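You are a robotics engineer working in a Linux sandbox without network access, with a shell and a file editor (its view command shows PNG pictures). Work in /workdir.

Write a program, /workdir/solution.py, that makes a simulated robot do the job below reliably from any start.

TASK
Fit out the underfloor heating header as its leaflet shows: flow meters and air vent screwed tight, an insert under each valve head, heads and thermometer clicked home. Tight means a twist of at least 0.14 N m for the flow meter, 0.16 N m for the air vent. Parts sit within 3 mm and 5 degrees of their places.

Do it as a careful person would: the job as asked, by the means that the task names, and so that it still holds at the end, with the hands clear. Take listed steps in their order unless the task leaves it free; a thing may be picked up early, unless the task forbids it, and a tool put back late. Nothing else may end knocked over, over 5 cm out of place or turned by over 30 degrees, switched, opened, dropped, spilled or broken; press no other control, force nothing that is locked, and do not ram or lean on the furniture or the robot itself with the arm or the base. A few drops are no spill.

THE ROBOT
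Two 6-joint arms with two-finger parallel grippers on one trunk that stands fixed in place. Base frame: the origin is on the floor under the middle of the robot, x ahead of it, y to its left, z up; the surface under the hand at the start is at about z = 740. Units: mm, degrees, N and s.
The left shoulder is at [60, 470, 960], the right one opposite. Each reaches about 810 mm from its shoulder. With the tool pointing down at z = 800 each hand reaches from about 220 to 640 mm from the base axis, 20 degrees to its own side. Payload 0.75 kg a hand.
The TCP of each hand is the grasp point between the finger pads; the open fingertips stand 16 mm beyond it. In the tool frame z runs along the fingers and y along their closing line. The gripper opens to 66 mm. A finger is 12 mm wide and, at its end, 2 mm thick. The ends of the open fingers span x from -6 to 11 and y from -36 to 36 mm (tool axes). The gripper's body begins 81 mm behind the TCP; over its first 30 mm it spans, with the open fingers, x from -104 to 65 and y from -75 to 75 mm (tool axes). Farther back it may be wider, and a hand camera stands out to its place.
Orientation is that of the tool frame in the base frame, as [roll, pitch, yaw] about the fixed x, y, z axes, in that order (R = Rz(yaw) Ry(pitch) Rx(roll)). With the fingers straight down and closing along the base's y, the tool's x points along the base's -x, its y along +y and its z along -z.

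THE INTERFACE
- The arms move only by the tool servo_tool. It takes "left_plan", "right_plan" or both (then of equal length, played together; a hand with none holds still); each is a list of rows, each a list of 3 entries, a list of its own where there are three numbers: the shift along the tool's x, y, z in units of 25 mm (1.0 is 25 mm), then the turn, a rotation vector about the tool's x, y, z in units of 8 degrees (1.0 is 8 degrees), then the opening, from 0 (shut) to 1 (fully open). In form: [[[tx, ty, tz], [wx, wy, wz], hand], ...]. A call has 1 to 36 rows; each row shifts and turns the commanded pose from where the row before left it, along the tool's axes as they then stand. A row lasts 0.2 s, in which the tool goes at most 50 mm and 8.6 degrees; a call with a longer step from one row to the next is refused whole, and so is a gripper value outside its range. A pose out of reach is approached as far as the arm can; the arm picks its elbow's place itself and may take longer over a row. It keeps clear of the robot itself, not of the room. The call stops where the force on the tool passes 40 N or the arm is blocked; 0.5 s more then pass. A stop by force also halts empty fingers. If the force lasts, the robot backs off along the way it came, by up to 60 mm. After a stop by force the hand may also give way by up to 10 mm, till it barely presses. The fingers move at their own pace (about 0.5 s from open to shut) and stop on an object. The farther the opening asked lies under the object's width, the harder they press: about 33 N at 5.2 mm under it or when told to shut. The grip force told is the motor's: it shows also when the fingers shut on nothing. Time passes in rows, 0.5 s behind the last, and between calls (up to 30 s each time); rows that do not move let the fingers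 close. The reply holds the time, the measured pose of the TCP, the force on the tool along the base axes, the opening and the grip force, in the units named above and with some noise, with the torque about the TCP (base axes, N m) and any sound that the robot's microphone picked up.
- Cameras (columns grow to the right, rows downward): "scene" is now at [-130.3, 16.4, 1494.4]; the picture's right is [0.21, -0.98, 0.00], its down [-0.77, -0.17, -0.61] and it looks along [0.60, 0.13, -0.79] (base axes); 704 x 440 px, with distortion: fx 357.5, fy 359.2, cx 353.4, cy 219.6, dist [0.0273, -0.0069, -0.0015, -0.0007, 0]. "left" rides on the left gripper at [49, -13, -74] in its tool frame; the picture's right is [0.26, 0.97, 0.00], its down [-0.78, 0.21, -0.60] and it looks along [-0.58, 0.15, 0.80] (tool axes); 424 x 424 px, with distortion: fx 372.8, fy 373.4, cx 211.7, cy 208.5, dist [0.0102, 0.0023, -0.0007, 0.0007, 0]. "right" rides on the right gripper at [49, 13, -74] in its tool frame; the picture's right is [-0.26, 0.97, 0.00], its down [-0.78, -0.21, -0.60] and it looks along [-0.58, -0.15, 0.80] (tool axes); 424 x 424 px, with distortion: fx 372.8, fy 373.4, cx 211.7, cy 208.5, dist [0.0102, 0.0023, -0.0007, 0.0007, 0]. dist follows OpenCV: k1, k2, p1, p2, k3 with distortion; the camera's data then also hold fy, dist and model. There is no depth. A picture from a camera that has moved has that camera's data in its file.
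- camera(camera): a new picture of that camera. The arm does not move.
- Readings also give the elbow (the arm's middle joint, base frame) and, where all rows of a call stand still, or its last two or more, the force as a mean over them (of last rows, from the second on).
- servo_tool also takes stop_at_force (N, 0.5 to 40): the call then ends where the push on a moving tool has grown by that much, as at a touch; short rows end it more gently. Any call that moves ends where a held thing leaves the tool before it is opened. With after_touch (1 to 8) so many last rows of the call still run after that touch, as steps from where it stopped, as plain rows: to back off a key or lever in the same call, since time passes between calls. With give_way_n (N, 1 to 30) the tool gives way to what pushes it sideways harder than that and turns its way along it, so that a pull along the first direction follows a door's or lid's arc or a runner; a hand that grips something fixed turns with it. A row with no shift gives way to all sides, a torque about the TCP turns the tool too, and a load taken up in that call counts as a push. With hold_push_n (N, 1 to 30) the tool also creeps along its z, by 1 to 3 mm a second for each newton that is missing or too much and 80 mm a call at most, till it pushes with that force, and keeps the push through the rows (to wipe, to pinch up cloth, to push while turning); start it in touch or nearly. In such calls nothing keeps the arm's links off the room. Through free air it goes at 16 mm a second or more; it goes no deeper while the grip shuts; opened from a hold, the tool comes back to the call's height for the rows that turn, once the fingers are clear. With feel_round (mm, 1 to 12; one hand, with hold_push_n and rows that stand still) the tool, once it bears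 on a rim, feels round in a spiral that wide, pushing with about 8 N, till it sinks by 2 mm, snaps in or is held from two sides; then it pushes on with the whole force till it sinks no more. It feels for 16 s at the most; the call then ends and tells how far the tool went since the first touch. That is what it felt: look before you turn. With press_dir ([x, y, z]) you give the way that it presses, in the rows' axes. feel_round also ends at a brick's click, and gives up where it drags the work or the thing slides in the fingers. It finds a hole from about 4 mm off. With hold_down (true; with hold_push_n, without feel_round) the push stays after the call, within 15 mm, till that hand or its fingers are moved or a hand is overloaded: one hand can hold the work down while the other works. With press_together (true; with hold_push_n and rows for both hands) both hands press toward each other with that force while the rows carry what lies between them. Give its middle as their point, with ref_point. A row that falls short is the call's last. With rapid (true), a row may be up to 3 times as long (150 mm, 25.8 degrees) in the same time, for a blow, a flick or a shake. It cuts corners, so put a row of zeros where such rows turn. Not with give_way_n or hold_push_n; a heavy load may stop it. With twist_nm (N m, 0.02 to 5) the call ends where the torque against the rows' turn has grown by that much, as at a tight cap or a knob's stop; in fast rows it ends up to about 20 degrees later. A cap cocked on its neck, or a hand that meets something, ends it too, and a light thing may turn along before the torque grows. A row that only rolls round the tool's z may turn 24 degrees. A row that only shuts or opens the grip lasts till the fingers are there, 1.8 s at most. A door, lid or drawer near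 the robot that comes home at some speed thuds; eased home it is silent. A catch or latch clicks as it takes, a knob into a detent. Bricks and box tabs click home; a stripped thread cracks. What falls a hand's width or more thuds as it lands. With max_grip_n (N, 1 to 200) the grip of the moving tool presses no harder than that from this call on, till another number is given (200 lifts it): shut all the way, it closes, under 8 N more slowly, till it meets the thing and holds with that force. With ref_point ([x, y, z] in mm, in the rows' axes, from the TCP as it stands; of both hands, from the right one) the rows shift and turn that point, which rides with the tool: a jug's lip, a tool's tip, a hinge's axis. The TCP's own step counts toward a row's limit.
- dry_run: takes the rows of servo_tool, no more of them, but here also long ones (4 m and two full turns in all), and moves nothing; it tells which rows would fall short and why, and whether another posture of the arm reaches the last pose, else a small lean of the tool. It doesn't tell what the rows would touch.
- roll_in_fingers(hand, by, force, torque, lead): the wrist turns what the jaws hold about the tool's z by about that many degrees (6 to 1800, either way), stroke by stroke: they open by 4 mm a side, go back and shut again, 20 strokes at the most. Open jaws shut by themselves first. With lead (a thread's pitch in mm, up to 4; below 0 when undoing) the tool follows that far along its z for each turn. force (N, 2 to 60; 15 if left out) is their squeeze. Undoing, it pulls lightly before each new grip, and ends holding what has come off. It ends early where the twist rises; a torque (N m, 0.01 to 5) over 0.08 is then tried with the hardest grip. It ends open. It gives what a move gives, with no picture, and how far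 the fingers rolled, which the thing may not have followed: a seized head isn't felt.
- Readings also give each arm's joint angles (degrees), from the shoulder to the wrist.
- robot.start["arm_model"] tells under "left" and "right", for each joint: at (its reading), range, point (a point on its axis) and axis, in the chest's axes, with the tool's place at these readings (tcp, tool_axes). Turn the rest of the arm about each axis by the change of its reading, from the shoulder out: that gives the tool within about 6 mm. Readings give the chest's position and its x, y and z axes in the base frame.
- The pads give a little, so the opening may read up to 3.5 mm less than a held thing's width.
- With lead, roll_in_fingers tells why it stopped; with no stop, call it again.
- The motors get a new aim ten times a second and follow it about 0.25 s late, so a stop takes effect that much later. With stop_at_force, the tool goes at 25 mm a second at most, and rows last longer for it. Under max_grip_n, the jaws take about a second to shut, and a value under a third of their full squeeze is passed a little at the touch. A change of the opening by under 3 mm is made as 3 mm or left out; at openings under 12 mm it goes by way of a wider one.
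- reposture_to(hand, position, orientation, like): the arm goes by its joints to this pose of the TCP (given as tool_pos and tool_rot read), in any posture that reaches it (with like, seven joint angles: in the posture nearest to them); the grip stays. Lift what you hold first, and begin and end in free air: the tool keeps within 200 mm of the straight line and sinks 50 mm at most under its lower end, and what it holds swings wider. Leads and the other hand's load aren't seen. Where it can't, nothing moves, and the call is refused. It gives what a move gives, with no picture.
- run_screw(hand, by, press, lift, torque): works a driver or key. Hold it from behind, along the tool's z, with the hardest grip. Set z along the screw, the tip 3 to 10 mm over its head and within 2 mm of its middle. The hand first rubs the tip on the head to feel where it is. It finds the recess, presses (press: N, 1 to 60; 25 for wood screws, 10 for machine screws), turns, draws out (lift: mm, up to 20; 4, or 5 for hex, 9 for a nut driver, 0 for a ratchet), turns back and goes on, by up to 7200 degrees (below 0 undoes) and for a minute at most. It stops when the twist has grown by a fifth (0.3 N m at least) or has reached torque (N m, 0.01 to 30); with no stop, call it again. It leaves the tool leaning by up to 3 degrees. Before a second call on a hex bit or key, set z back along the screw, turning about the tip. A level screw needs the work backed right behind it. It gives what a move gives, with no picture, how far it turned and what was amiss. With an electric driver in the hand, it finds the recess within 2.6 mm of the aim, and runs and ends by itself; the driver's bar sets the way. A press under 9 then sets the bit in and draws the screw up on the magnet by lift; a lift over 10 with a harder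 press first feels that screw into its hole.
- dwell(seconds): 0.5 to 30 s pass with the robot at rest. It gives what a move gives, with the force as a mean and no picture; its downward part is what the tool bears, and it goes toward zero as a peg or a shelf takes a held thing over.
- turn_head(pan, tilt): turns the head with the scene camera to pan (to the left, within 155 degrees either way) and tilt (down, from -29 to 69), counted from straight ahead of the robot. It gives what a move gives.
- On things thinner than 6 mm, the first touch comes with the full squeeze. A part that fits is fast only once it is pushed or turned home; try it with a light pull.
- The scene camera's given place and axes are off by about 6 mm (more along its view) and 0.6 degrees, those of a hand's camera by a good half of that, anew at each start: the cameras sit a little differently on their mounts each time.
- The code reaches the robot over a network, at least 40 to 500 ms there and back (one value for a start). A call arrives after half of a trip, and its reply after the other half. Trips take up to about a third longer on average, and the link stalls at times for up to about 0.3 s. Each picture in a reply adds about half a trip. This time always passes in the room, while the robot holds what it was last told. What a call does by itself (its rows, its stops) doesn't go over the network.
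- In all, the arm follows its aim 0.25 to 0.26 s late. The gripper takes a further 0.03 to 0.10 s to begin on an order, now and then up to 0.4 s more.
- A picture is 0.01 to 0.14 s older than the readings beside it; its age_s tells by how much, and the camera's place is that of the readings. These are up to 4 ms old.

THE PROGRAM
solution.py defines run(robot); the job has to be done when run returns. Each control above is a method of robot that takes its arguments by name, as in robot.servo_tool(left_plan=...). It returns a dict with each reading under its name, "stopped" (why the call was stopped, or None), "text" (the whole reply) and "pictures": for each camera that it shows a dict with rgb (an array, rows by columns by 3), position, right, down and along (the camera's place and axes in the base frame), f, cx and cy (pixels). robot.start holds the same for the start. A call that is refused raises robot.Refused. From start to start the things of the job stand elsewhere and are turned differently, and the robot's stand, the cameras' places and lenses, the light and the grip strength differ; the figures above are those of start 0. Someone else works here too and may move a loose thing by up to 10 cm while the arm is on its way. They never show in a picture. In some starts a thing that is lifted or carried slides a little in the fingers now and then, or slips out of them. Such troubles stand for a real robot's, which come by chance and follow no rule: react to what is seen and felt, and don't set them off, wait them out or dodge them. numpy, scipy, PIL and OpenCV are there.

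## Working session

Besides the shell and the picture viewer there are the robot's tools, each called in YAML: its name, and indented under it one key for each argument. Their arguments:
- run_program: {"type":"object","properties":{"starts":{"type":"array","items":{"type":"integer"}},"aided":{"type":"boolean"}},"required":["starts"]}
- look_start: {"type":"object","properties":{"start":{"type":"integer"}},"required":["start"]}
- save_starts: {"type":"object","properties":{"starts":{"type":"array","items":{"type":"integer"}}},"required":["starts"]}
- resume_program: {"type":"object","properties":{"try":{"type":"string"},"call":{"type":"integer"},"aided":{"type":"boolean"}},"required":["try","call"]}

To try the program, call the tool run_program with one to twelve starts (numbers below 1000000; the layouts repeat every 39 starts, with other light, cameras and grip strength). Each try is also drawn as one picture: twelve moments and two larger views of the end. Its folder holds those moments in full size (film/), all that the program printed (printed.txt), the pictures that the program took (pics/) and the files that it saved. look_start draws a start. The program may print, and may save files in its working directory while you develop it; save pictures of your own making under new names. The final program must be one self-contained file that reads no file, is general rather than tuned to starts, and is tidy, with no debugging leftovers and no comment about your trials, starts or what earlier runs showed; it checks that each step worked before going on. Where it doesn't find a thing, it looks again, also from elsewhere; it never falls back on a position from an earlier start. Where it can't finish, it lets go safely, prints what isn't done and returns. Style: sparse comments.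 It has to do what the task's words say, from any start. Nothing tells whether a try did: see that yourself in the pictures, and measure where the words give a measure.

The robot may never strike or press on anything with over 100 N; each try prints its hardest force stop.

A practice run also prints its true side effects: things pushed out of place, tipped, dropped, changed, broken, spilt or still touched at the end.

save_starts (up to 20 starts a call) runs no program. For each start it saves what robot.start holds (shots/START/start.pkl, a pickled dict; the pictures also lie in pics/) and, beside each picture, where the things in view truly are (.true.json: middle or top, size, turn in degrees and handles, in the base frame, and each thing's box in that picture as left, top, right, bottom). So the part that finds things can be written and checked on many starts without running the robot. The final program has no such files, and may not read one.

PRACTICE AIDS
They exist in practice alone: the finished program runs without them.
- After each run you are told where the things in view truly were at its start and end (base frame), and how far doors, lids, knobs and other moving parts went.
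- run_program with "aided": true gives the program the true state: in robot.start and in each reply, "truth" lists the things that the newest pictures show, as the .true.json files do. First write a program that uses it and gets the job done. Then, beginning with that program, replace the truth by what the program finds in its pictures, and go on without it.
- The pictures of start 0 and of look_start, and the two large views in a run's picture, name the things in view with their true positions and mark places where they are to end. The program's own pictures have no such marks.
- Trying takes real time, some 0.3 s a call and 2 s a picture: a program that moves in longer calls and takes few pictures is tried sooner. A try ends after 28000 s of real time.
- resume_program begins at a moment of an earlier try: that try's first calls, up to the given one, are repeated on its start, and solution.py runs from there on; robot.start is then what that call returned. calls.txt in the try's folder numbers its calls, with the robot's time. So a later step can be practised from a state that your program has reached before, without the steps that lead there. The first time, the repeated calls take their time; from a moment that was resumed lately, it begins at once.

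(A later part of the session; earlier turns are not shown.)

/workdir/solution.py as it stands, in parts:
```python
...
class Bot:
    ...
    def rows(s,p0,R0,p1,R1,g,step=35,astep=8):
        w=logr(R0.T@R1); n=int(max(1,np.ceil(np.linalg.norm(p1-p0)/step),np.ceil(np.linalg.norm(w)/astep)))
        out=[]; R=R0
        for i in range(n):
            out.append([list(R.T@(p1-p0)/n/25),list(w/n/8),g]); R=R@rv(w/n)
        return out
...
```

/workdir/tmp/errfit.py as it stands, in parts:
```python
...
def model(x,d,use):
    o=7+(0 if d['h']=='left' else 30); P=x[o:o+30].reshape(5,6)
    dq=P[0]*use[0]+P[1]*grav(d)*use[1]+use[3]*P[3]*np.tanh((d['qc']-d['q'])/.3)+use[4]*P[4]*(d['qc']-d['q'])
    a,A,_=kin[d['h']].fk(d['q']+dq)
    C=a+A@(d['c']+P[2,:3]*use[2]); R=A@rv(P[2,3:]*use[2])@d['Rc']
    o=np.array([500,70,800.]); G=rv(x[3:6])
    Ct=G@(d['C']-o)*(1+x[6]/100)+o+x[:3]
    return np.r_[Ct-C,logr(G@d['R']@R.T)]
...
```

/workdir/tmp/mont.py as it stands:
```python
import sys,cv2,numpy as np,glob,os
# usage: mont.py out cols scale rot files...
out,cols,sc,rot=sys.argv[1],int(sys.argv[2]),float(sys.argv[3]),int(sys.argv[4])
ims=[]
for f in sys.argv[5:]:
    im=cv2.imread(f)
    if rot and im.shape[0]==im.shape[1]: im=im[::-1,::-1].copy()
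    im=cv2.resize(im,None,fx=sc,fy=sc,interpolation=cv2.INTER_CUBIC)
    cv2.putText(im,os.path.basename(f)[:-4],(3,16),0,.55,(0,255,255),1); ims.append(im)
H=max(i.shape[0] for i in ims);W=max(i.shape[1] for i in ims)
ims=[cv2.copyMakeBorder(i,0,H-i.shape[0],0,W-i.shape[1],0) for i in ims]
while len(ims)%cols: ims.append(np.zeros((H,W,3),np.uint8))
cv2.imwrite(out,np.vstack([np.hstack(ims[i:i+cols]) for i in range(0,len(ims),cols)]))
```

run_program:
  starts: [0]

```text
start 0: the program ran to its end; ended at 143 s after 89 calls; force stops 0; side effects: none; picture: runs/006_start0/film.png
truly, at the start (base frame, mm): valve insert middle [618.0, 460.0, 758.0], turned -131.0 degrees; valve insert middle [414.0, 86.0, 758.0], turned 119.0 degrees; valve insert middle [377.0, 31.0, 758.0], turned -17.0 degrees; flow meter middle [363.0, 222.0, 753.0], turned -13.0 degrees; valve head middle [462.0, -134.0, 760.0], turned 82.0 degrees; flow meter middle [368.0, 329.0, 753.0], turned -38.0 degrees; valve head middle [329.0, 136.0, 760.0], turned -174.0 degrees; flow meter middle [364.0, 422.0, 753.0], turned -91.0 degrees; valve head middle [338.0, -113.0, 760.0], turned 18.0 degrees; air vent middle [583.0, -107.0, 756.0], turned -100.0 degrees; thermometer middle [373.0, -292.0, 755.0], turned 123.0 degrees; drilled block middle [477.0, 338.0, 750.0], turned -90.0 degrees; drilled block middle [557.0, -186.0, 751.0], turned -90.0 degrees; leaflet middle [721.0, 70.0, 873.0], turned -90.0 degrees
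truly, at the end (base frame, mm): valve insert middle [414.0, 86.0, 758.0], turned 119.0 degrees; valve insert middle [377.0, 31.0, 758.0], turned -17.0 degrees; flow meter middle [363.0, 222.0, 753.0], turned -13.0 degrees; valve head middle [462.0, -134.0, 760.0], turned 82.0 degrees; flow meter middle [368.0, 329.0, 753.0], turned -38.0 degrees; valve head middle [281.0, 89.0, 760.0], turned 112.0 degrees; flow meter middle [364.0, 422.0, 753.0], turned -91.0 degrees; valve head middle [338.0, -113.0, 760.0], turned 18.0 degrees; air vent middle [583.0, -107.0, 756.0], turned -100.0 degrees; thermometer middle [373.0, -292.0, 755.0], turned 123.0 degrees; drilled block middle [557.0, -186.0, 751.0], turned -90.0 degrees; leaflet middle [721.0, 70.0, 873.0], turned -90.0 degrees; drilled block middle [477.0, 338.0, 750.0], turned -90.0 degrees; red tray middle [462.0, -480.0, 752.0], turned -90.0 degrees; small flush button middle [402.0, 590.0, 752.0], turned -90.0 degrees; large flush button middle [477.0, 590.0, 752.0], turned -90.0 degrees
] dq [ 0.09 -0.95  0.54  0.2  -0.26  0.25] q [ 53.5  26.2  93.7  -7.7  66.7 -42.8] 
goto right [ 333.7 -143.7  812. ] err [1.6 3.7 9.4] [ 1.  -0.5  0.1] dq [ 0.05 -1.09 -0.33  0.22  0.27 -0.23] q [ 53.5  30.2  94.5  -8.2  61.3 -42.4] 
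goto right [ 333.7 -143.7  852. ] err [ -3.2  -3.6 -11.5] [-1.3  0.9 -0. ] dq [ 0.08  1.26  0.51 -0.06 -0.22  0.15] q [ 53.5  28.4  93.6  -8.   66.7 -42.9] 
goto right [ 315.  -133.8  852. ] err [-1.4 -1.4 -2.1] [-0.2  0.3  0.7] dq [ 0.02  0.06  0.4   0.04 -0.15 -0.68] q [53.4 28.4 91.4 -1.2 70.5 -6.9] 
goto right [ 315.  -133.8  812. ] err [1.7 2.9 8. ] [ 0.8 -0.4  0.2] dq [ 0.02 -0.88 -0.35  0.08  0.33 -0.24] q [53.4 31.5 92.3 -1.2 65.2 -6.3] 
goto right [ 315.  -133.8  852. ] err [ -3.2  -3.8 -12.6] [-1.3  1.1  0.1] dq [ 0.01  1.46  0.45  0.07 -0.19 -0.17] q [53.4 29.8 91.4 -1.2 70.4 -6.3] 
goto right [ 543.8 -107.7  842.1] err [-6.6  1.   3.4] [0.4 0.1 1.4] dq [ 0.33 -1.7   6.42  0.38 -2.86 -1.04] q [37.1 68.1 16.3  0.4 95.4 20.7] 
goto right [ 543.8 -107.7  802.1] err [-7.1  0.2 -1.1] [0.1 0.5 1.3] dq [ 0.3  -1.79  8.66  0.36 -4.05 -1.02] q [37.1 68.2 24.7  0.4 87.4 20.8] 
goto right [ 543.8 -107.7  842.1] err [-8.3 -0.3 -4. ] [-0.1  0.8  1.3] dq [ 0.32 -1.34  8.58  0.38 -3.79 -0.94] q [37.1 68.7 16.7  0.4 95.3 20.8] 
goto right [ 542.1 -128.9  834.8] err [-10.2  -1.2 -18.7] [-1.   1.8  0.8] dq [ 0.39  0.83  1.9   0.3  -0.7  -0.48] q [35.4 50.2 57.7  1.2 64.2 -5.9] 
goto right [ 542.1 -128.9  794.8] err [-4.6  2.7  8.5] [ 0.7 -0.2  0.9] dq [ 0.29 -1.68  1.64  0.64 -0.51 -0.83] q [35.2 50.9 59.4  1.7 59.3 -6.4] 
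goto right [ 542.1 -128.9  834.8] err [-12.6  -3.2 -23.5] [-1.   2.3  1. ] dq [ 0.22  0.82  2.86  0.77 -1.19 -1.06] q [35.2 50.2 58.6  1.7 63.8 -6.5] 
goto right [ 573.5 -145.   842.1] err [-9.   0.8  3.4] [0.6 0.  0.7] dq [ 0.36 -0.36 -0.11  0.51  0.29 -0.29] q [ 32.7  68.7  15.2   0.5  95.8 -58. ] 
goto right [ 573.5 -145.   802.1] err [-9.   0.5 43.3] [0.5 0.  0.8] dq [ 0.36 -1.45 13.54  0.43 -6.06 -0.39] q [ 32.7  69.   14.6   0.4  96.1 -58.1] 
goto right [ 573.5 -145.   842.1] err [-11.4  -1.   18.4] [0.4 0.2 0.9] dq [ 0.36 -0.85 -2.01  0.45  2.96 -0.48] q [ 32.7  68.5  12.6   0.4  98.8 -58.2] 
goto right [ 584.1 -137.9  848. ] err [-21.7  -8.2  12.6] [ 10.2   2.1 -18.2] dq [-2.78  3.74 -2.82  9.76  1.69 16.41] q [ 32.7  68.7  12.3   0.3  98.9 -59.1] 
goto right [ 584.1 -137.9  808. ] err [-21.1  -4.2   9.4] [  9.8   2.2 -18.3] dq [-2.4   4.18  0.36  9.52 -0.3  16.04] q [ 33.1  69.1  19.9   0.1  91.3 -58.7]
```

```bash
cd /workdir; P=runs/006_start0/pics; python3 tmp/mont.py tmp/a.png 4 1.05 1 $(ls $P/*_right.png | tail -n +2| head -8); python3 tmp/mont.py tmp/b.png 6 .75 1 $(ls $P/*_left.png | tail -n +10) $(ls $P/*_right.png | tail -n +10); grep -n "goto left" runs/006_start0/printed.txt | cut -c1-150 | sed -n 1,45p
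```

```text
3:goto left [380.  60. 890.] err [0.5 1.6 3.6] [-0.  -0.1  0.5] dq [-0.14 -0.48  0.14 -0.04  0.24  0.37] q [51.9 36.8 67.   0.  76.2 22.4] 
4:goto left [380.  60. 890.] err [0.5 1.7 3.6] [-0.  -0.1  0.4] dq [-0.14 -0.49  0.17 -0.04  0.23  0.26] q [51.9 36.8 67.   0.  76.2 22.2] 
5:goto left [380.  60. 890.] err [0.4 1.6 3.6] [-0.1 -0.1  0.3] dq [-0.12 -0.52  0.22 -0.05  0.17  0.19] q [ 51.9  36.8  67.    0.   76.2 -22.8] 
6:goto left [380.  60. 890.] err [0.9 0.9 3.4] [-0.  -0.2  0.3] dq [-0.07 -0.33 -0.08 -0.17  0.26  0.27] q [ 52.   37.   66.6  -0.2  76.3 -67.7] 
7:goto left [380.  60. 890.] err [0.7 0.7 3.4] [ 0.1 -0.3 -0.1] dq [-0.   -0.3  -0.13 -0.28  0.31 -0.03] q [52.  37.  66.6 -0.2 76.3 66.9] 
8:goto left [380.  60. 890.] err [0.7 0.8 3.4] [ 0.1 -0.3 -0.1] dq [-0.02 -0.31 -0.11 -0.27  0.31 -0.05] q [ 52.   37.   66.6  -0.2  76.3 112. ] 
9:goto left [380.  60. 890.] err [0.7 0.8 3.4] [ 0.1 -0.3 -0.1] dq [-0.02 -0.31 -0.11 -0.27  0.31 -0.05] q [ 52.   37.   66.6  -0.2  76.3 112. ] 
10:goto left [380.  60. 890.] err [0.7 0.8 3.4] [ 0.1 -0.3 -0. ] dq [-0.01 -0.32 -0.1  -0.28  0.3   0.06] q [ 52.   37.   66.6  -0.3  76.3 157. ] 
11:goto left [ 300.  330. 1000.] err [ 1.7 -1.7 -1.6] [-0.1 -0.   0.1] dq [ 0.06  0.48 -0.14  0.09 -0.39  0.14] q [ 30.4 -13.5 116.5   0.1  77.1  30.4
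14:goto left [ 300.  330. 1040.] err [-1.3  0.4 -4.9] [0.3 0.6 0.1] dq [ 0.03  0.28  0.68  0.04 -0.29  0.13] q [ 30.3 -14.9 110.7   0.1  84.9  30.3] 
15:goto left [353.7 339.2 835. ] err [-2.1  0.4  5.8] [-0.4  0.   0.8] dq [-0.17 -1.09  0.27  0.58  0.68  0.13] q [ 29.9  18.3 112.8 -10.2  66.8 -23.8
16:goto left [353.7 339.2 795. ] err [ 3.1 -2.7  6.9] [-0.6 -0.4  0.3] dq [-0.06 -0.83 -0.61  0.45  0.76 -0.24] q [ 30.   24.  113.  -10.9  60.4 -22.9
17:goto left [353.7 339.2 835. ] err [-2.2  1.5 -7.2] [0.5 1.1 0.3] dq [-0.12  1.29 -0.02  0.14 -0.05  0.14] q [ 30.   20.7 112.5 -10.6  66.  -23.8] 
18:goto left [357.7 310.9 833.5] err [-1.1 -1.5 -4.4] [ 0.   1.2 -0.7] dq [ 0.12  1.24 -0.67  0.24  0.73 -0.63] q [ 20.6  17.5 116.2  16.2  56.2  49.7
19:goto left [357.7 310.9 793.5] err [ 3.  -3.3  6.4] [-0.7 -0.6 -0.1] dq [ 0.1  -0.76 -0.47  0.43  0.54 -0.2 ] q [ 20.5  21.1 117.6  17.9  49.5  47.7
24:goto left [357.7 310.9 833.5] err [-4.4 -0.7 -7.1] [-0.1  1.3 -0.2] dq [ 0.1   1.11  0.28  0.6  -0.1  -0.57] q [ 20.5  17.3 117.2  16.6  55.4  49.7
25:goto left [355.   63.5 844.1] err [1.3 1.1 4.1] [-0.4 -0.1  0.6] dq [-0.23 -0.62  0.27  0.12 -0.04  0.32] q [ 53.8  36.3  77.1   0.1  66.3 -15.8] 
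26:goto left [355.   63.5 804.1] err [ 3.4 -1.1  7.8] [-0.4 -0.4  0.4] dq [-0.21 -0.58 -0.59 -0.06  0.64  0.22] q [ 53.8  40.   77.9   0.   61.7 -15.8
27:goto left [355.   63.5 844.1] err [ -1.2   5.  -16.1] [1.6 1.1 0.4] dq [-0.21  1.77  0.13 -0.04  0.06  0.22] q [ 53.8  38.6  76.9   0.   66.4 -15.8
28:goto left [276.8 140.1 830.3] err [ 2.1  1.4 -5.4] [ 1.4  0.4 -0.1] dq [-0.27  1.23 -0.79  0.24  0.83 -0.82] q [ 63.9  16.7 119.6 -27.3  34.7  70. 
29:goto left [276.8 140.1 790.3] err [ 3.7 -1.9  7.4] [-0.5 -0.6  0.2] dq [-0.2  -0.87 -0.41 -0.02  0.66 -0.23] q [ 64.1  20.7 120.9 -33.6  28.6  77.7
30:goto left [276.8 140.1 830.3] err [-0.1  4.4 -8.7] [1.2 0.3 0.1] dq [-0.13  1.18  0.23 -0.59 -0.06  0.45] q [ 64.1  16.7 120.6 -28.2  33.8  71.2] 
31:goto left [306.  156.8 852. ] err [ 0.5 -0.2  4.4] [-0.2 -0.8  0.2] dq [ 0.18 -0.77  0.23 -0.48 -0.12  0.64] q [52.7 23.8 97.8 -1.9 67.7 -6.2] 
32:goto left [306.  156.8 812. ] err [ 2.6 -2.8  6.5] [-0.3 -0.7  0.1] dq [ 0.13 -0.56 -0.63 -0.4   0.55  0.49] q [52.6 28.2 98.8 -1.9 62.3 -6.3] 
33:goto left [306.  156.8 852. ] err [ -1.2   3.  -10.3] [1.4 0.5 0.1] dq [ 0.09  1.43  0.09 -0.47 -0.06  0.5 ] q [52.6 26.  97.7 -1.9 67.8 -6.3] 
34:goto left [324.7 166.7 852. ] err [-0.7  0.9 -7.2] [1.3 0.9 0.5] dq [ 0.01  1.49 -0.73  0.05  0.84  0.39] q [ 52.6  24.9  98.8  -8.2  65.  -43. ] 
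35:goto left [324.7 166.7 812. ] err [ 2.8 -2.3  7.5] [-0.2 -0.6  0.1] dq [ 0.04 -0.62 -0.73 -0.28  0.88  0.21] q [ 52.6  27.1 100.6  -9.   58.9 -42.2
36:goto left [ 300.  330. 1000.] err [ 1.6 -2.  -1.2] [ 0.1  0.2 -0.3] dq [ 0.18  0.65 -0.39  0.01 -0.04 -0.12] q [ 30.4 -13.3 116.3   0.1  77.3  30. 
```

View /workdir/tmp/a.png

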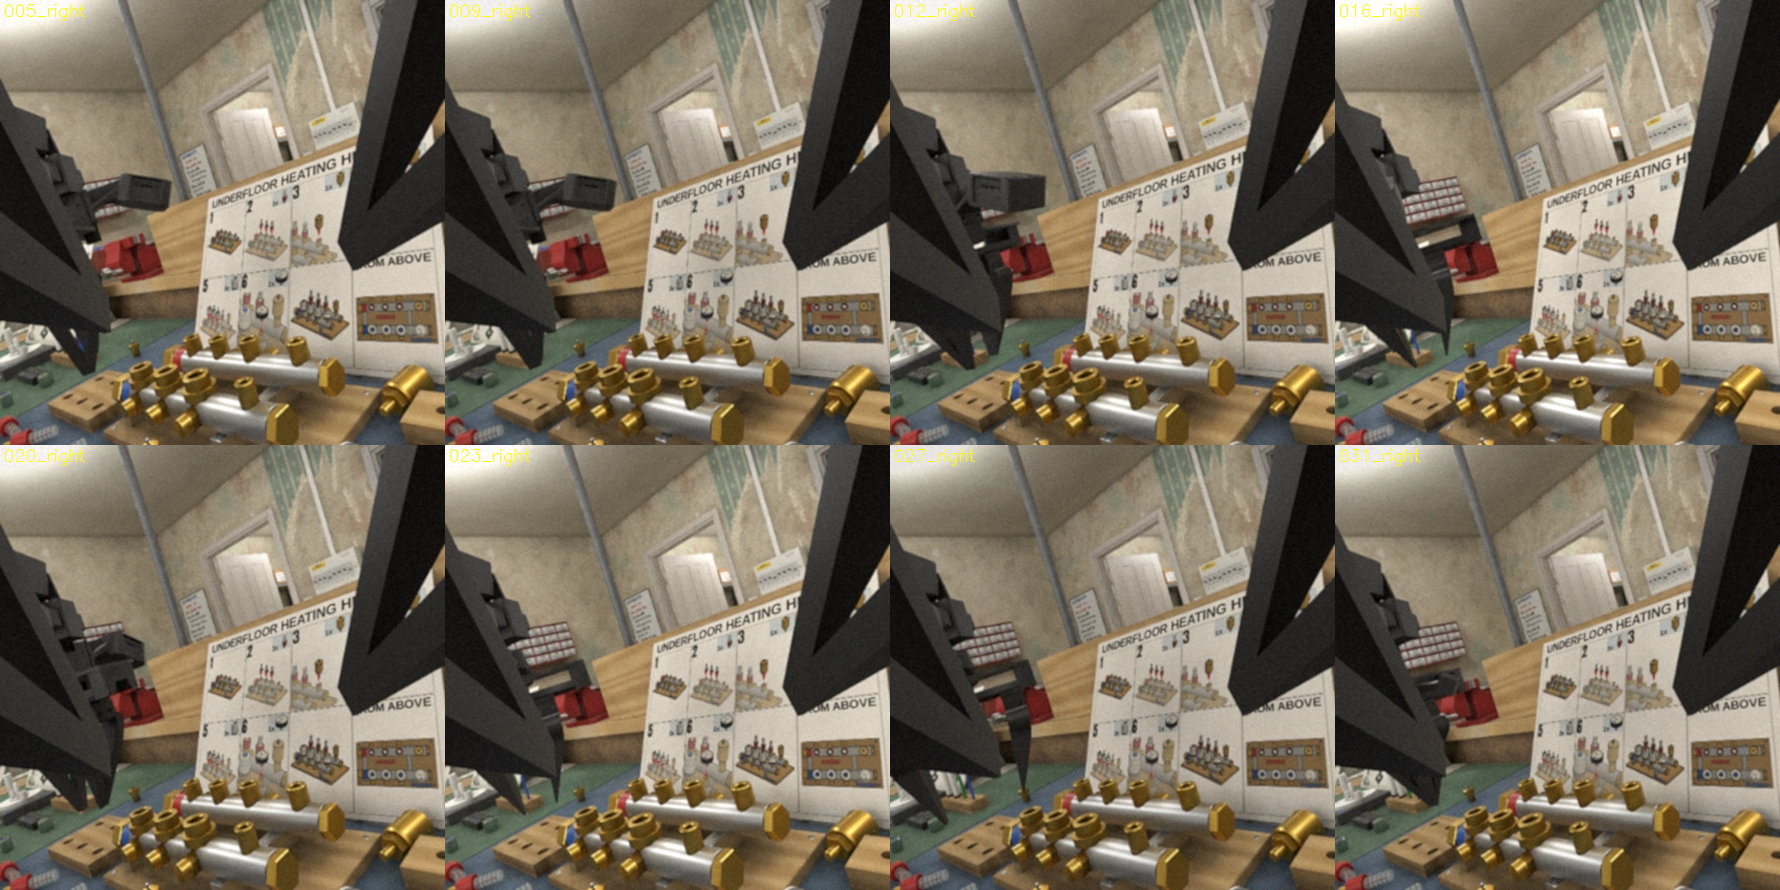

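View /workdir/tmp/b.png

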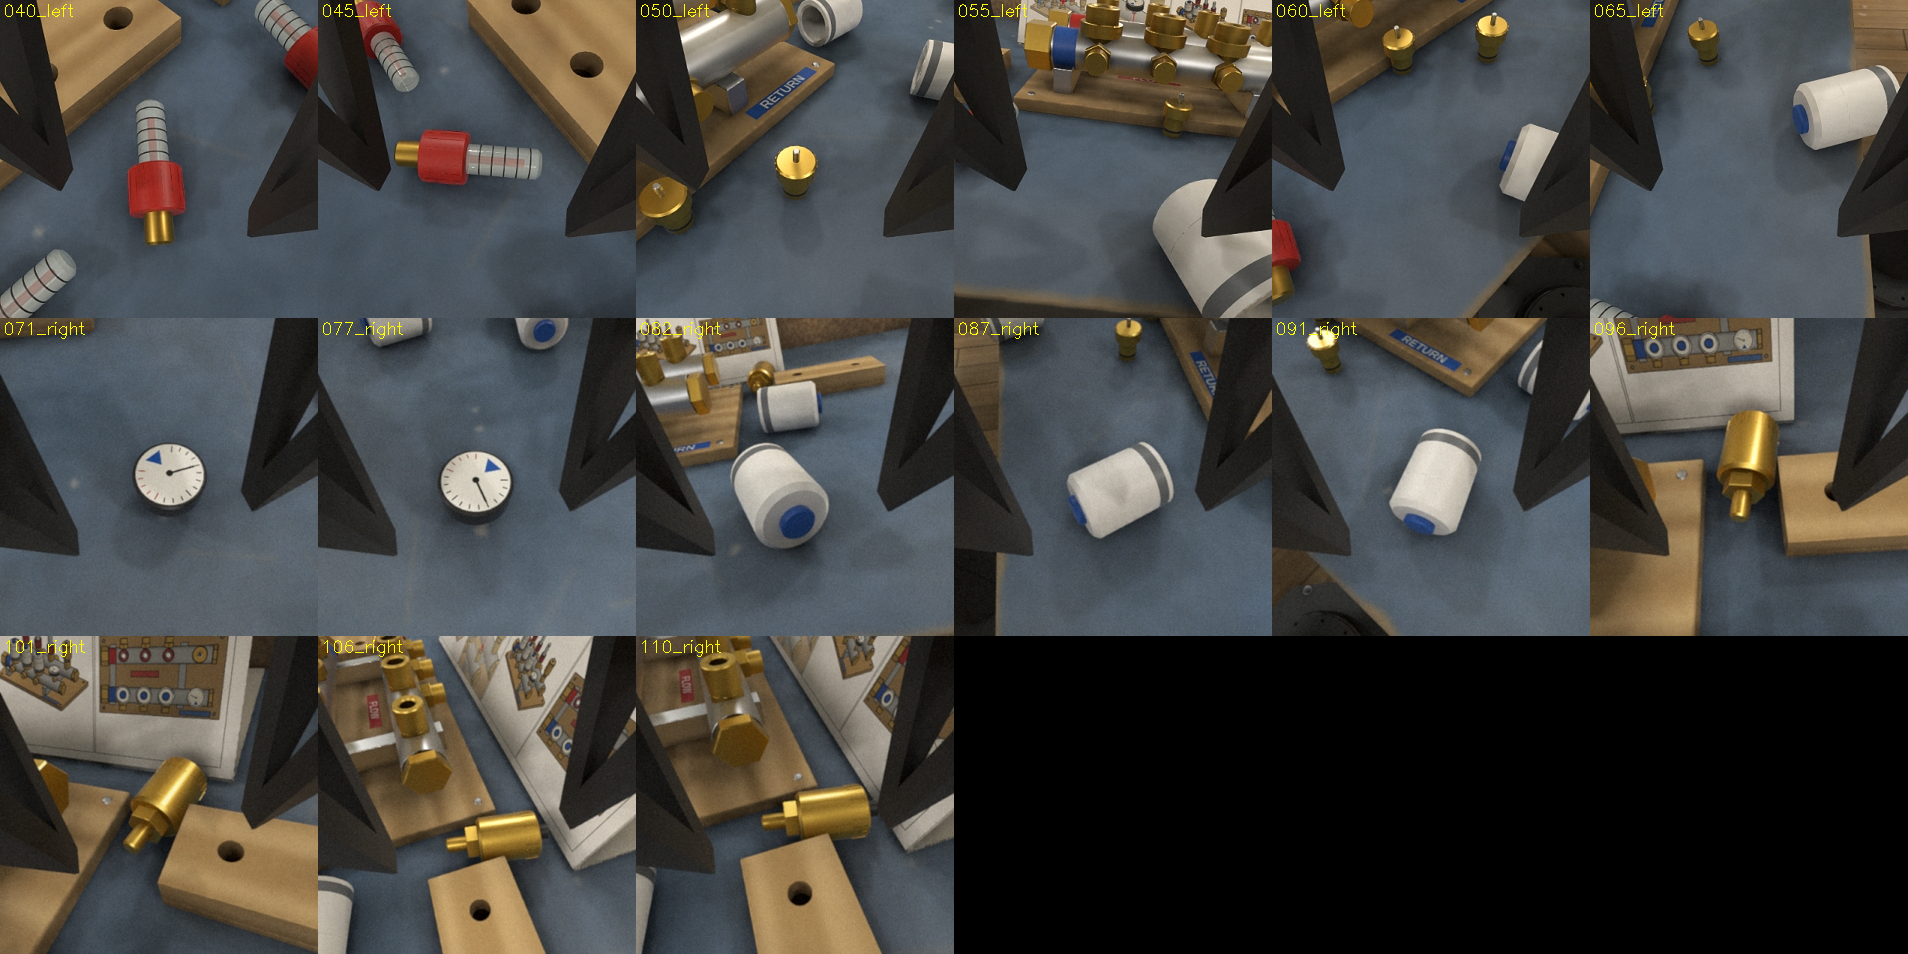

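```bash
cd /workdir; mkdir -p src; cat > src/a_geom.py <<'E'
import itertools

import cv2
import numpy as np
from scipy.optimize import least_squares
from scipy.spatial.transform import Rotation

EX, EY, EZ = np.eye(3)
norm = np.linalg.norm


class Trouble(Exception):
    """A step did not work."""


# ---------------------------------------------------------------- geometry

def unit(v):
    v = np.asarray(v, float)
    return v / np.maximum(norm(v, axis=-1, keepdims=True), 1e-12)


def turn(v):
    return Rotation.from_rotvec(np.radians(v)).as_matrix()


def turn_of(R):
    return np.degrees(Rotation.from_matrix(R).as_rotvec())


def about(axis, deg):
    return turn(np.asarray(deg, float)[..., None] * axis)


def wrap(deg):
    return (deg + 180.0) % 360.0 - 180.0


def angle(a, b):
    return np.degrees(np.arccos(np.clip(np.sum(unit(a) * unit(b), -1), -1, 1)))


def heading(deg):
    a = np.radians(deg)
    return np.stack([np.cos(a), np.sin(a), 0 * a], -1)


def bearing(v):
    return np.degrees(np.arctan2(v[..., 1], v[..., 0]))


def pose(R=None, p=(0, 0, 0)):
    R, p = np.eye(3) if R is None else np.asarray(R), np.asarray(p, float)
    T = np.zeros(np.broadcast_shapes(R.shape[:-2], p.shape[:-1]) + (4, 4))
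    T[..., :3, :3], T[..., :3, 3], T[..., 3, 3] = R, p, 1
    return T


def inv(T):
    R = np.swapaxes(T[..., :3, :3], -1, -2)
    return pose(R, -(R @ T[..., :3, 3:])[..., 0])


def apply(T, P):
    return P @ np.swapaxes(T[..., :3, :3], -1, -2) + (T[..., None, :3, 3] if T.ndim > 2 else T[:3, 3])


def twist(x):
    return pose(turn(x[3:6]), x[:3])


def twist_of(T):
    return np.r_[T[:3, 3], turn_of(T[:3, :3])]


def shifted(T, d):
    return pose(T[..., :3, :3], T[..., :3, 3] + d)


def swing_to(a, b):
    """The shortest turn that takes direction a to direction b."""
    n = np.cross(a, b)
    if norm(n) < 1e-6:
        n = np.cross(a, [0.3, 0.5, 0.8])
    return turn(unit(n) * angle(a, b))


def along(p, axis):
    return pose(swing_to(EZ, axis), p)


def blend(A, B, f):
    f = np.asarray(f, float)[..., None]
    return pose(A[:3, :3] @ turn(f * turn_of(A[:3, :3].T @ B[:3, :3])), A[:3, 3] + f * (B[:3, 3] - A[:3, 3]))


# ---------------------------------------------------------------- kinematics

JOINTS = [0, 1, 3, 4, 5, 6]


class Chain:
    """Yaw, shoulder, elbow and a roll-pitch-roll wrist; all angles in degrees."""

    def __init__(self, model, chest):
        at, point = np.array(model["at"])[JOINTS], np.array(model["point"])[JOINTS]
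        self.limits = np.array(model["range"])[JOINTS]
        self.sign = np.sign(model["axis"][0][2])
        self.shoulder = point[1] + np.round(chest, -1)
        self.upper, self.fore = norm(point[2] - point[1]), norm(point[4] - point[2])
        self.hand = norm(model["tcp"] - point[4])
        upper = point[2] - point[1]
        self.crook = np.degrees(np.arctan2(upper @ heading(self.sign * at[0]), upper[2])) - at[1]

    def frames(self, q):
        q = np.asarray(q, float)
        base = about(EZ, self.sign * q[..., 0])
        elbow = self.shoulder + self.upper * (base @ about(EY, q[..., 1] + self.crook))[..., 2]
        fore = base @ about(EY, q[..., 1] + q[..., 2])
        wrist = elbow + self.fore * fore[..., 2]
        rolled = fore @ about(EZ, self.sign * q[..., 3])
        R = rolled @ about(EY, q[..., 4]) @ about(EZ, self.sign * q[..., 5])
        return pose(R, wrist + self.hand * R[..., 2]), base, elbow, wrist, rolled

    def forward(self, q):
        return self.frames(q)[0]

    def jacobian(self, q):
        """Shift (mm) and turn (degrees) of the tool for one degree of each joint."""
        T, base, elbow, wrist, rolled = self.frames(q)
        s = self.sign
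        axes = np.array([s * EZ, base[:, 1], base[:, 1], s * rolled[:, 2], rolled[:, 1], s * T[:3, 2]])
        points = np.array([self.shoulder, self.shoulder, elbow, wrist, wrist, wrist])
        return np.vstack([np.radians(np.cross(axes, T[:3, 3] - points)).T, axes.T])

    def inverse(self, T, flip=False):
        """Joint angles with the elbow up; NaN out of reach."""
        R = T[..., :3, :3]
        w = T[..., :3, 3] - self.hand * R[..., 2] - self.shoulder
        d, a, b = norm(w, axis=-1), self.upper, self.fore
        with np.errstate(invalid="ignore"):
            bend = np.degrees(np.arccos((d * d - a * a - b * b) / (2 * a * b)))
            lift = np.degrees(np.arccos((d * d + a * a - b * b) / (2 * a * d)))
        slope = np.degrees(np.arccos(w[..., 2] / d)) - np.nan_to_num(lift)
        W = np.swapaxes(about(EZ, bearing(w)) @ about(EY, slope + np.nan_to_num(bend)), -1, -2) @ R
        k = np.where(flip, -1.0, 1.0)
        roll = np.degrees(np.arctan2(k * W[..., 1, 2], k * W[..., 0, 2]))
        spin = np.degrees(np.arctan2(k * W[..., 2, 1], -k * W[..., 2, 0]))
        pitch = k * np.degrees(np.arccos(np.clip(W[..., 2, 2], -1, 1)))
        s = self.sign
        return np.stack([s * bearing(w), slope - self.crook, bend + self.crook, s * roll, pitch, s * spin], -1)
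E
cat > tmp/exp_lag.py <<'E'
import pickle
def rpy(r): return Rotation.from_euler('xyz', r, degrees=True).as_matrix()
DOWN=np.diag([-1.,1,-1])
def ori(yaw=0,pitch=0,roll=0): return turn([0,0,yaw])@turn([0,pitch,0])@turn([roll,0,0])@DOWN
class Bot:
    def __init__(s,robot):
        s.r=robot; s.last=robot.start; s.grip={'left':1.,'right':1.}; s.log=[]; s.pics=[]
        s.ch={h:Chain(robot.start['arm_model'][h],robot.start['chest position']) for h in s.grip}
        s.cmd={h:s.T(h) for h in s.grip}
    def T(s,h): return pose(rpy(s.last[h+'_tool_rot']),s.last[h+'_tool_pos'])
    def toq(s,h,q,n=None,pad=2,tag=''):
        ch=s.ch[h]; q0=ch.inverse(s.cmd[h]); n=n or int(max(1,np.ceil(np.abs((q-q0)*[2,2,2,1.3,1.3,1]).max()/5)))
        T=ch.forward(q0+np.linspace(0,1,n+1)[:,None]*(q-q0)); rows=[]
        for a,b in zip(T,T[1:]):
            x=twist_of(inv(a)@b); rows.append([list(x[:3]/25),list(x[3:]/8),s.grip[h]])
        rows+=[[[0,0,0],[0,0,0],s.grip[h]]]*pad
        for i in range(0,len(rows),36): s.last=s.r.servo_tool(**{h+'_plan':rows[i:i+36]})
        s.cmd[h]=T[-1]; s.log.append((h,tag,q0,q,ch.inverse(s.T(h)),{k:v for k,v in s.last.items() if k!='pictures'}))
    def to(s,h,T,**k): s.toq(h,s.ch[h].inverse(T),**k)
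    def pic(s,c): s.pics.append((c,s.r.camera(camera=c)['pictures'][c],{k:v for k,v in s.last.items() if k!='pictures'}))
def run(robot):
    np.set_printoptions(suppress=True,linewidth=200,precision=2)
    b=Bot(robot); rng=np.random.default_rng(0)
    print(vars(b.ch['left']), b.ch['left'].inverse(b.T('left')),b.ch['right'].inverse(b.T('right')))
    b.to('right',pose(ori(0),[280,-330,1000]))
    if abs(robot.start['left_tool_pos'][0]-379.7)<.2:
        b.to('right',pose(ori(72,-48),[310,-170,955]))
        for yaw,g in ((-30,1),(-75,.4),(-120,.4),(-165,.4),(15,.4),(60,.4),(60,1)):
            b.grip['left']=g
            b.to('left',pose(ori(yaw),[350,70,880]),pad=5); b.pic('right'); b.pic('left')
        for g in (0,.2,.4,.6,.8):
            b.grip['left']=b.grip['right']=g
            b.to('left',b.cmd['left'],pad=5);b.to('right',b.cmd['right'],pad=5); b.pic('right'); b.pic('left')
        b.to('right',pose(ori(0),[280,-330,1000]))
    for h,sg in (('left',1),('right',-1)):
        b.grip[h]=1
        for p,o in (([330,250*sg,900],(-30*sg,0)),([450,60*sg,930],(-50*sg,-50)),([520,0,940],(-15*sg,-45))):
            b.to(h,pose(ori(*o),p)); q=b.ch[h].inverse(b.cmd[h]); s=np.array([.5,1.3,1,.7,1,.7])
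            for k in (3,0,-3,0): b.toq(h,q+k*s*[1,1,-1,1,1,1],tag='big')
            if h=='left' and o[1]==-50:
                for k in (.2,.4,.6,.4,.2,0,-.3,-.6,-.9,-1.2,-1.5,-1.8,-2.1,-2.2,-2.3,-2.4,-2.5,-2.6): b.toq(h,q+k*s*[1,1,-1,1,1,1],tag='small',pad=0)
                for k in range(3): b.toq(h,q+-2.6*s*[1,1,-1,1,1,1],tag='wait',pad=10)
        b.to(h,pose(ori(0),[280,330*sg,1000]))
    pickle.dump((robot.start,b.log,b.pics),open('log.pkl','wb'))
E
cat src/a_geom.py tmp/exp_lag.py > solution.py
```

```text
(no output)
```

run_program:
  starts: [0,3,7]

```text
start 0: the program ran to its end; ended at 196 s after 98 calls; force stops 0; side effects: none; picture: runs/007_start0/film.png
truly, at the start (base frame, mm): valve insert middle [618.0, 460.0, 758.0], turned -131.0 degrees; valve insert middle [414.0, 86.0, 758.0], turned 119.0 degrees; valve insert middle [377.0, 31.0, 758.0], turned -17.0 degrees; flow meter middle [363.0, 222.0, 753.0], turned -13.0 degrees; valve head middle [462.0, -134.0, 760.0], turned 82.0 degrees; flow meter middle [368.0, 329.0, 753.0], turned -38.0 degrees; valve head middle [329.0, 136.0, 760.0], turned -174.0 degrees; flow meter middle [364.0, 422.0, 753.0], turned -91.0 degrees; valve head middle [338.0, -113.0, 760.0], turned 18.0 degrees; air vent middle [583.0, -107.0, 756.0], turned -100.0 degrees; thermometer middle [373.0, -292.0, 755.0], turned 123.0 degrees; drilled block middle [477.0, 338.0, 750.0], turned -90.0 degrees; drilled block middle [557.0, -186.0, 751.0], turned -90.0 degrees; leaflet middle [721.0, 70.0, 873.0], turned -90.0 degrees
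truly, at the end (base frame, mm): valve insert middle [414.0, 86.0, 758.0], turned 119.0 degrees; valve insert middle [377.0, 31.0, 758.0], turned -17.0 degrees; flow meter middle [363.0, 222.0, 753.0], turned -13.0 degrees; valve head middle [462.0, -134.0, 760.0], turned 82.0 degrees; flow meter middle [368.0, 329.0, 753.0], turned -38.0 degrees; valve head middle [329.0, 136.0, 760.0], turned -174.0 degrees; flow meter middle [364.0, 422.0, 753.0], turned -91.0 degrees; valve head middle [338.0, -113.0, 760.0], turned 18.0 degrees; air vent middle [583.0, -107.0, 756.0], turned -100.0 degrees; thermometer middle [373.0, -292.0, 755.0], turned 123.0 degrees; drilled block middle [477.0, 338.0, 750.0], turned -90.0 degrees; red tray middle [462.0, -480.0, 752.0], turned -90.0 degrees; small flush button middle [402.0, 590.0, 752.0], turned -90.0 degrees; drilled block middle [557.0, -186.0, 751.0], turned -90.0 degrees; large flush button middle [477.0, 590.0, 752.0], turned -90.0 degrees
{'limits': array([[-175.,  175.],
       [-104.,   70.],
       [   2.,  178.],
       [-175.,  175.],
       [-105.,  126.],
       [-175.,  175.]]), 'sign': np.float64(-1.0), 'shoulder': array([ 60., 470., 960.]), 'upper': np.float64(305.8375712694567), 'fore': np.float64(299.9803660241783), 'hand': np.float64(199.7146714690736), 'crook': np.float64(11.222386476494062)} [42.69 16.21 82.66  0.04 81.77 42.58] [53.41 23.99 64.45 -0.1  92.36 53.41]

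start 3: the program ran to its end; ended at 99 s after 54 calls; force stops 0; side effects: none; picture: runs/007_start3/film.png
truly, at the start (base frame, mm): valve insert middle [685.0, 273.0, 758.0], turned -145.0 degrees; valve insert middle [331.0, 75.0, 758.0], turned -90.0 degrees; valve insert middle [386.0, -138.0, 758.0], turned -145.0 degrees; flow meter middle [383.0, 8.0, 753.0], turned -115.0 degrees; valve head middle [720.0, -269.0, 760.0], turned -76.0 degrees; flow meter middle [652.0, 385.0, 753.0], turned -63.0 degrees; valve head middle [361.0, -85.0, 760.0], turned 2.0 degrees; flow meter middle [321.0, 156.0, 753.0], turned 126.0 degrees; valve head middle [424.0, -211.0, 760.0], turned -55.0 degrees; air vent middle [332.0, -219.0, 756.0], turned 143.0 degrees; thermometer middle [528.0, -312.0, 753.0], turned 103.0 degrees; drilled block middle [538.0, -237.0, 751.0], turned -92.0 degrees; red tray middle [462.0, -530.0, 752.0], turned -90.0 degrees; drilled block middle [477.0, 288.0, 750.0], turned -90.0 degrees
truly, at the end (base frame, mm): valve insert middle [685.0, 273.0, 758.0], turned -145.0 degrees; valve insert middle [331.0, 75.0, 758.0], turned -90.0 degrees; valve insert middle [386.0, -138.0, 758.0], turned -145.0 degrees; flow meter middle [383.0, 8.0, 753.0], turned -115.0 degrees; valve head middle [720.0, -269.0, 760.0], turned -76.0 degrees; flow meter middle [652.0, 385.0, 753.0], turned -63.0 degrees; valve head middle [361.0, -85.0, 760.0], turned 2.0 degrees; flow meter middle [321.0, 156.0, 753.0], turned 126.0 degrees; valve head middle [424.0, -211.0, 760.0], turned -55.0 degrees; air vent middle [332.0, -219.0, 756.0], turned 143.0 degrees; thermometer middle [528.0, -312.0, 753.0], turned 103.0 degrees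; drilled block middle [477.0, 288.0, 750.0], turned -90.0 degrees; small flush button middle [402.0, 540.0, 752.0], turned -90.0 degrees; red tray middle [462.0, -530.0, 752.0], turned -90.0 degrees; drilled block middle [538.0, -237.0, 751.0], turned -92.0 degrees; large flush button middle [477.0, 540.0, 752.0], turned -90.0 degrees
{'limits': array([[-175.,  175.],
       [-104.,   70.],
       [   2.,  178.],
       [-175.,  175.],
       [-105.,  126.],
       [-175.,  175.]]), 'sign': np.float64(-1.0), 'shoulder': array([ 60., 470., 960.]), 'upper': np.float64(305.8378328461016), 'fore': np.float64(299.99588330508806), 'hand': np.float64(199.73046838176697), 'crook': np.float64(11.221805171510855)} [ 62.12  28.04  51.85  -0.07 101.1   62.01] [40.8   8.21 86.1   0.1  86.27 40.69]

start 7: the program ran to its end; ended at 106 s after 54 calls; force stops 0; side effects: none; picture: runs/007_start7/film.png
truly, at the start (base frame, mm): valve insert middle [368.0, 314.0, 758.0], turned -56.0 degrees; valve insert middle [366.0, -28.0, 758.0], turned 145.0 degrees; valve insert middle [582.0, 187.0, 758.0], turned -104.0 degrees; flow meter middle [325.0, 173.0, 753.0], turned 91.0 degrees; valve head middle [310.0, -55.0, 760.0], turned 96.0 degrees; flow meter middle [462.0, 299.0, 753.0], turned -8.0 degrees; valve head middle [395.0, -417.0, 760.0], turned 138.0 degrees; flow meter middle [351.0, 249.0, 753.0], turned 168.0 degrees; valve head middle [422.0, -322.0, 760.0], turned 47.0 degrees; air vent middle [366.0, -201.0, 756.0], turned -151.0 degrees; thermometer middle [542.0, -498.0, 755.0], turned 8.0 degrees; drilled block middle [557.0, -335.0, 751.0], turned -90.0 degrees; drilled block middle [477.0, 188.0, 750.0], turned -90.0 degrees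; red tray middle [462.0, -630.0, 752.0], turned -90.0 degrees; leaflet middle [721.0, -80.0, 873.0], turned -90.0 degrees
truly, at the end (base frame, mm): valve insert middle [368.0, 314.0, 758.0], turned -56.0 degrees; valve insert middle [366.0, -28.0, 758.0], turned 145.0 degrees; valve insert middle [582.0, 187.0, 758.0], turned -104.0 degrees; flow meter middle [325.0, 173.0, 753.0], turned 91.0 degrees; valve head middle [310.0, -55.0, 760.0], turned 96.0 degrees; flow meter middle [462.0, 299.0, 753.0], turned -8.0 degrees; valve head middle [395.0, -417.0, 760.0], turned 138.0 degrees; flow meter middle [351.0, 249.0, 753.0], turned 168.0 degrees; valve head middle [422.0, -322.0, 760.0], turned 47.0 degrees; air vent middle [366.0, -201.0, 756.0], turned -151.0 degrees; thermometer middle [542.0, -498.0, 755.0], turned 8.0 degrees; small flush button middle [402.0, 440.0, 752.0], turned -90.0 degrees; large flush button middle [477.0, 440.0, 752.0], turned -90.0 degrees; drilled block middle [477.0, 188.0, 750.0], turned -90.0 degrees; button bezel middle [397.0, 551.0, 746.0], turned -90.0 degrees; drilled block middle [557.0, -335.0, 751.0], turned -90.0 degrees
{'limits': array([[-175.,  175.],
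       [-104.,   70.],
       [   2.,  178.],
       [-175.,  175.],
       [-105.,  126.],
       [-175.,  175.]]), 'sign': np.float64(-1.0), 'shoulder': array([ 60., 470., 960.]), 'upper': np.float64(305.86080167291783), 'fore': np.float64(300.0034333136873), 'hand': np.float64(199.82772580400348), 'crook': np.float64(11.231377969375337)} [ 55.96  37.71  41.4   -0.04 101.83  55.84] [17.29  9.22 81.16 -0.01 90.25 17.19]
```

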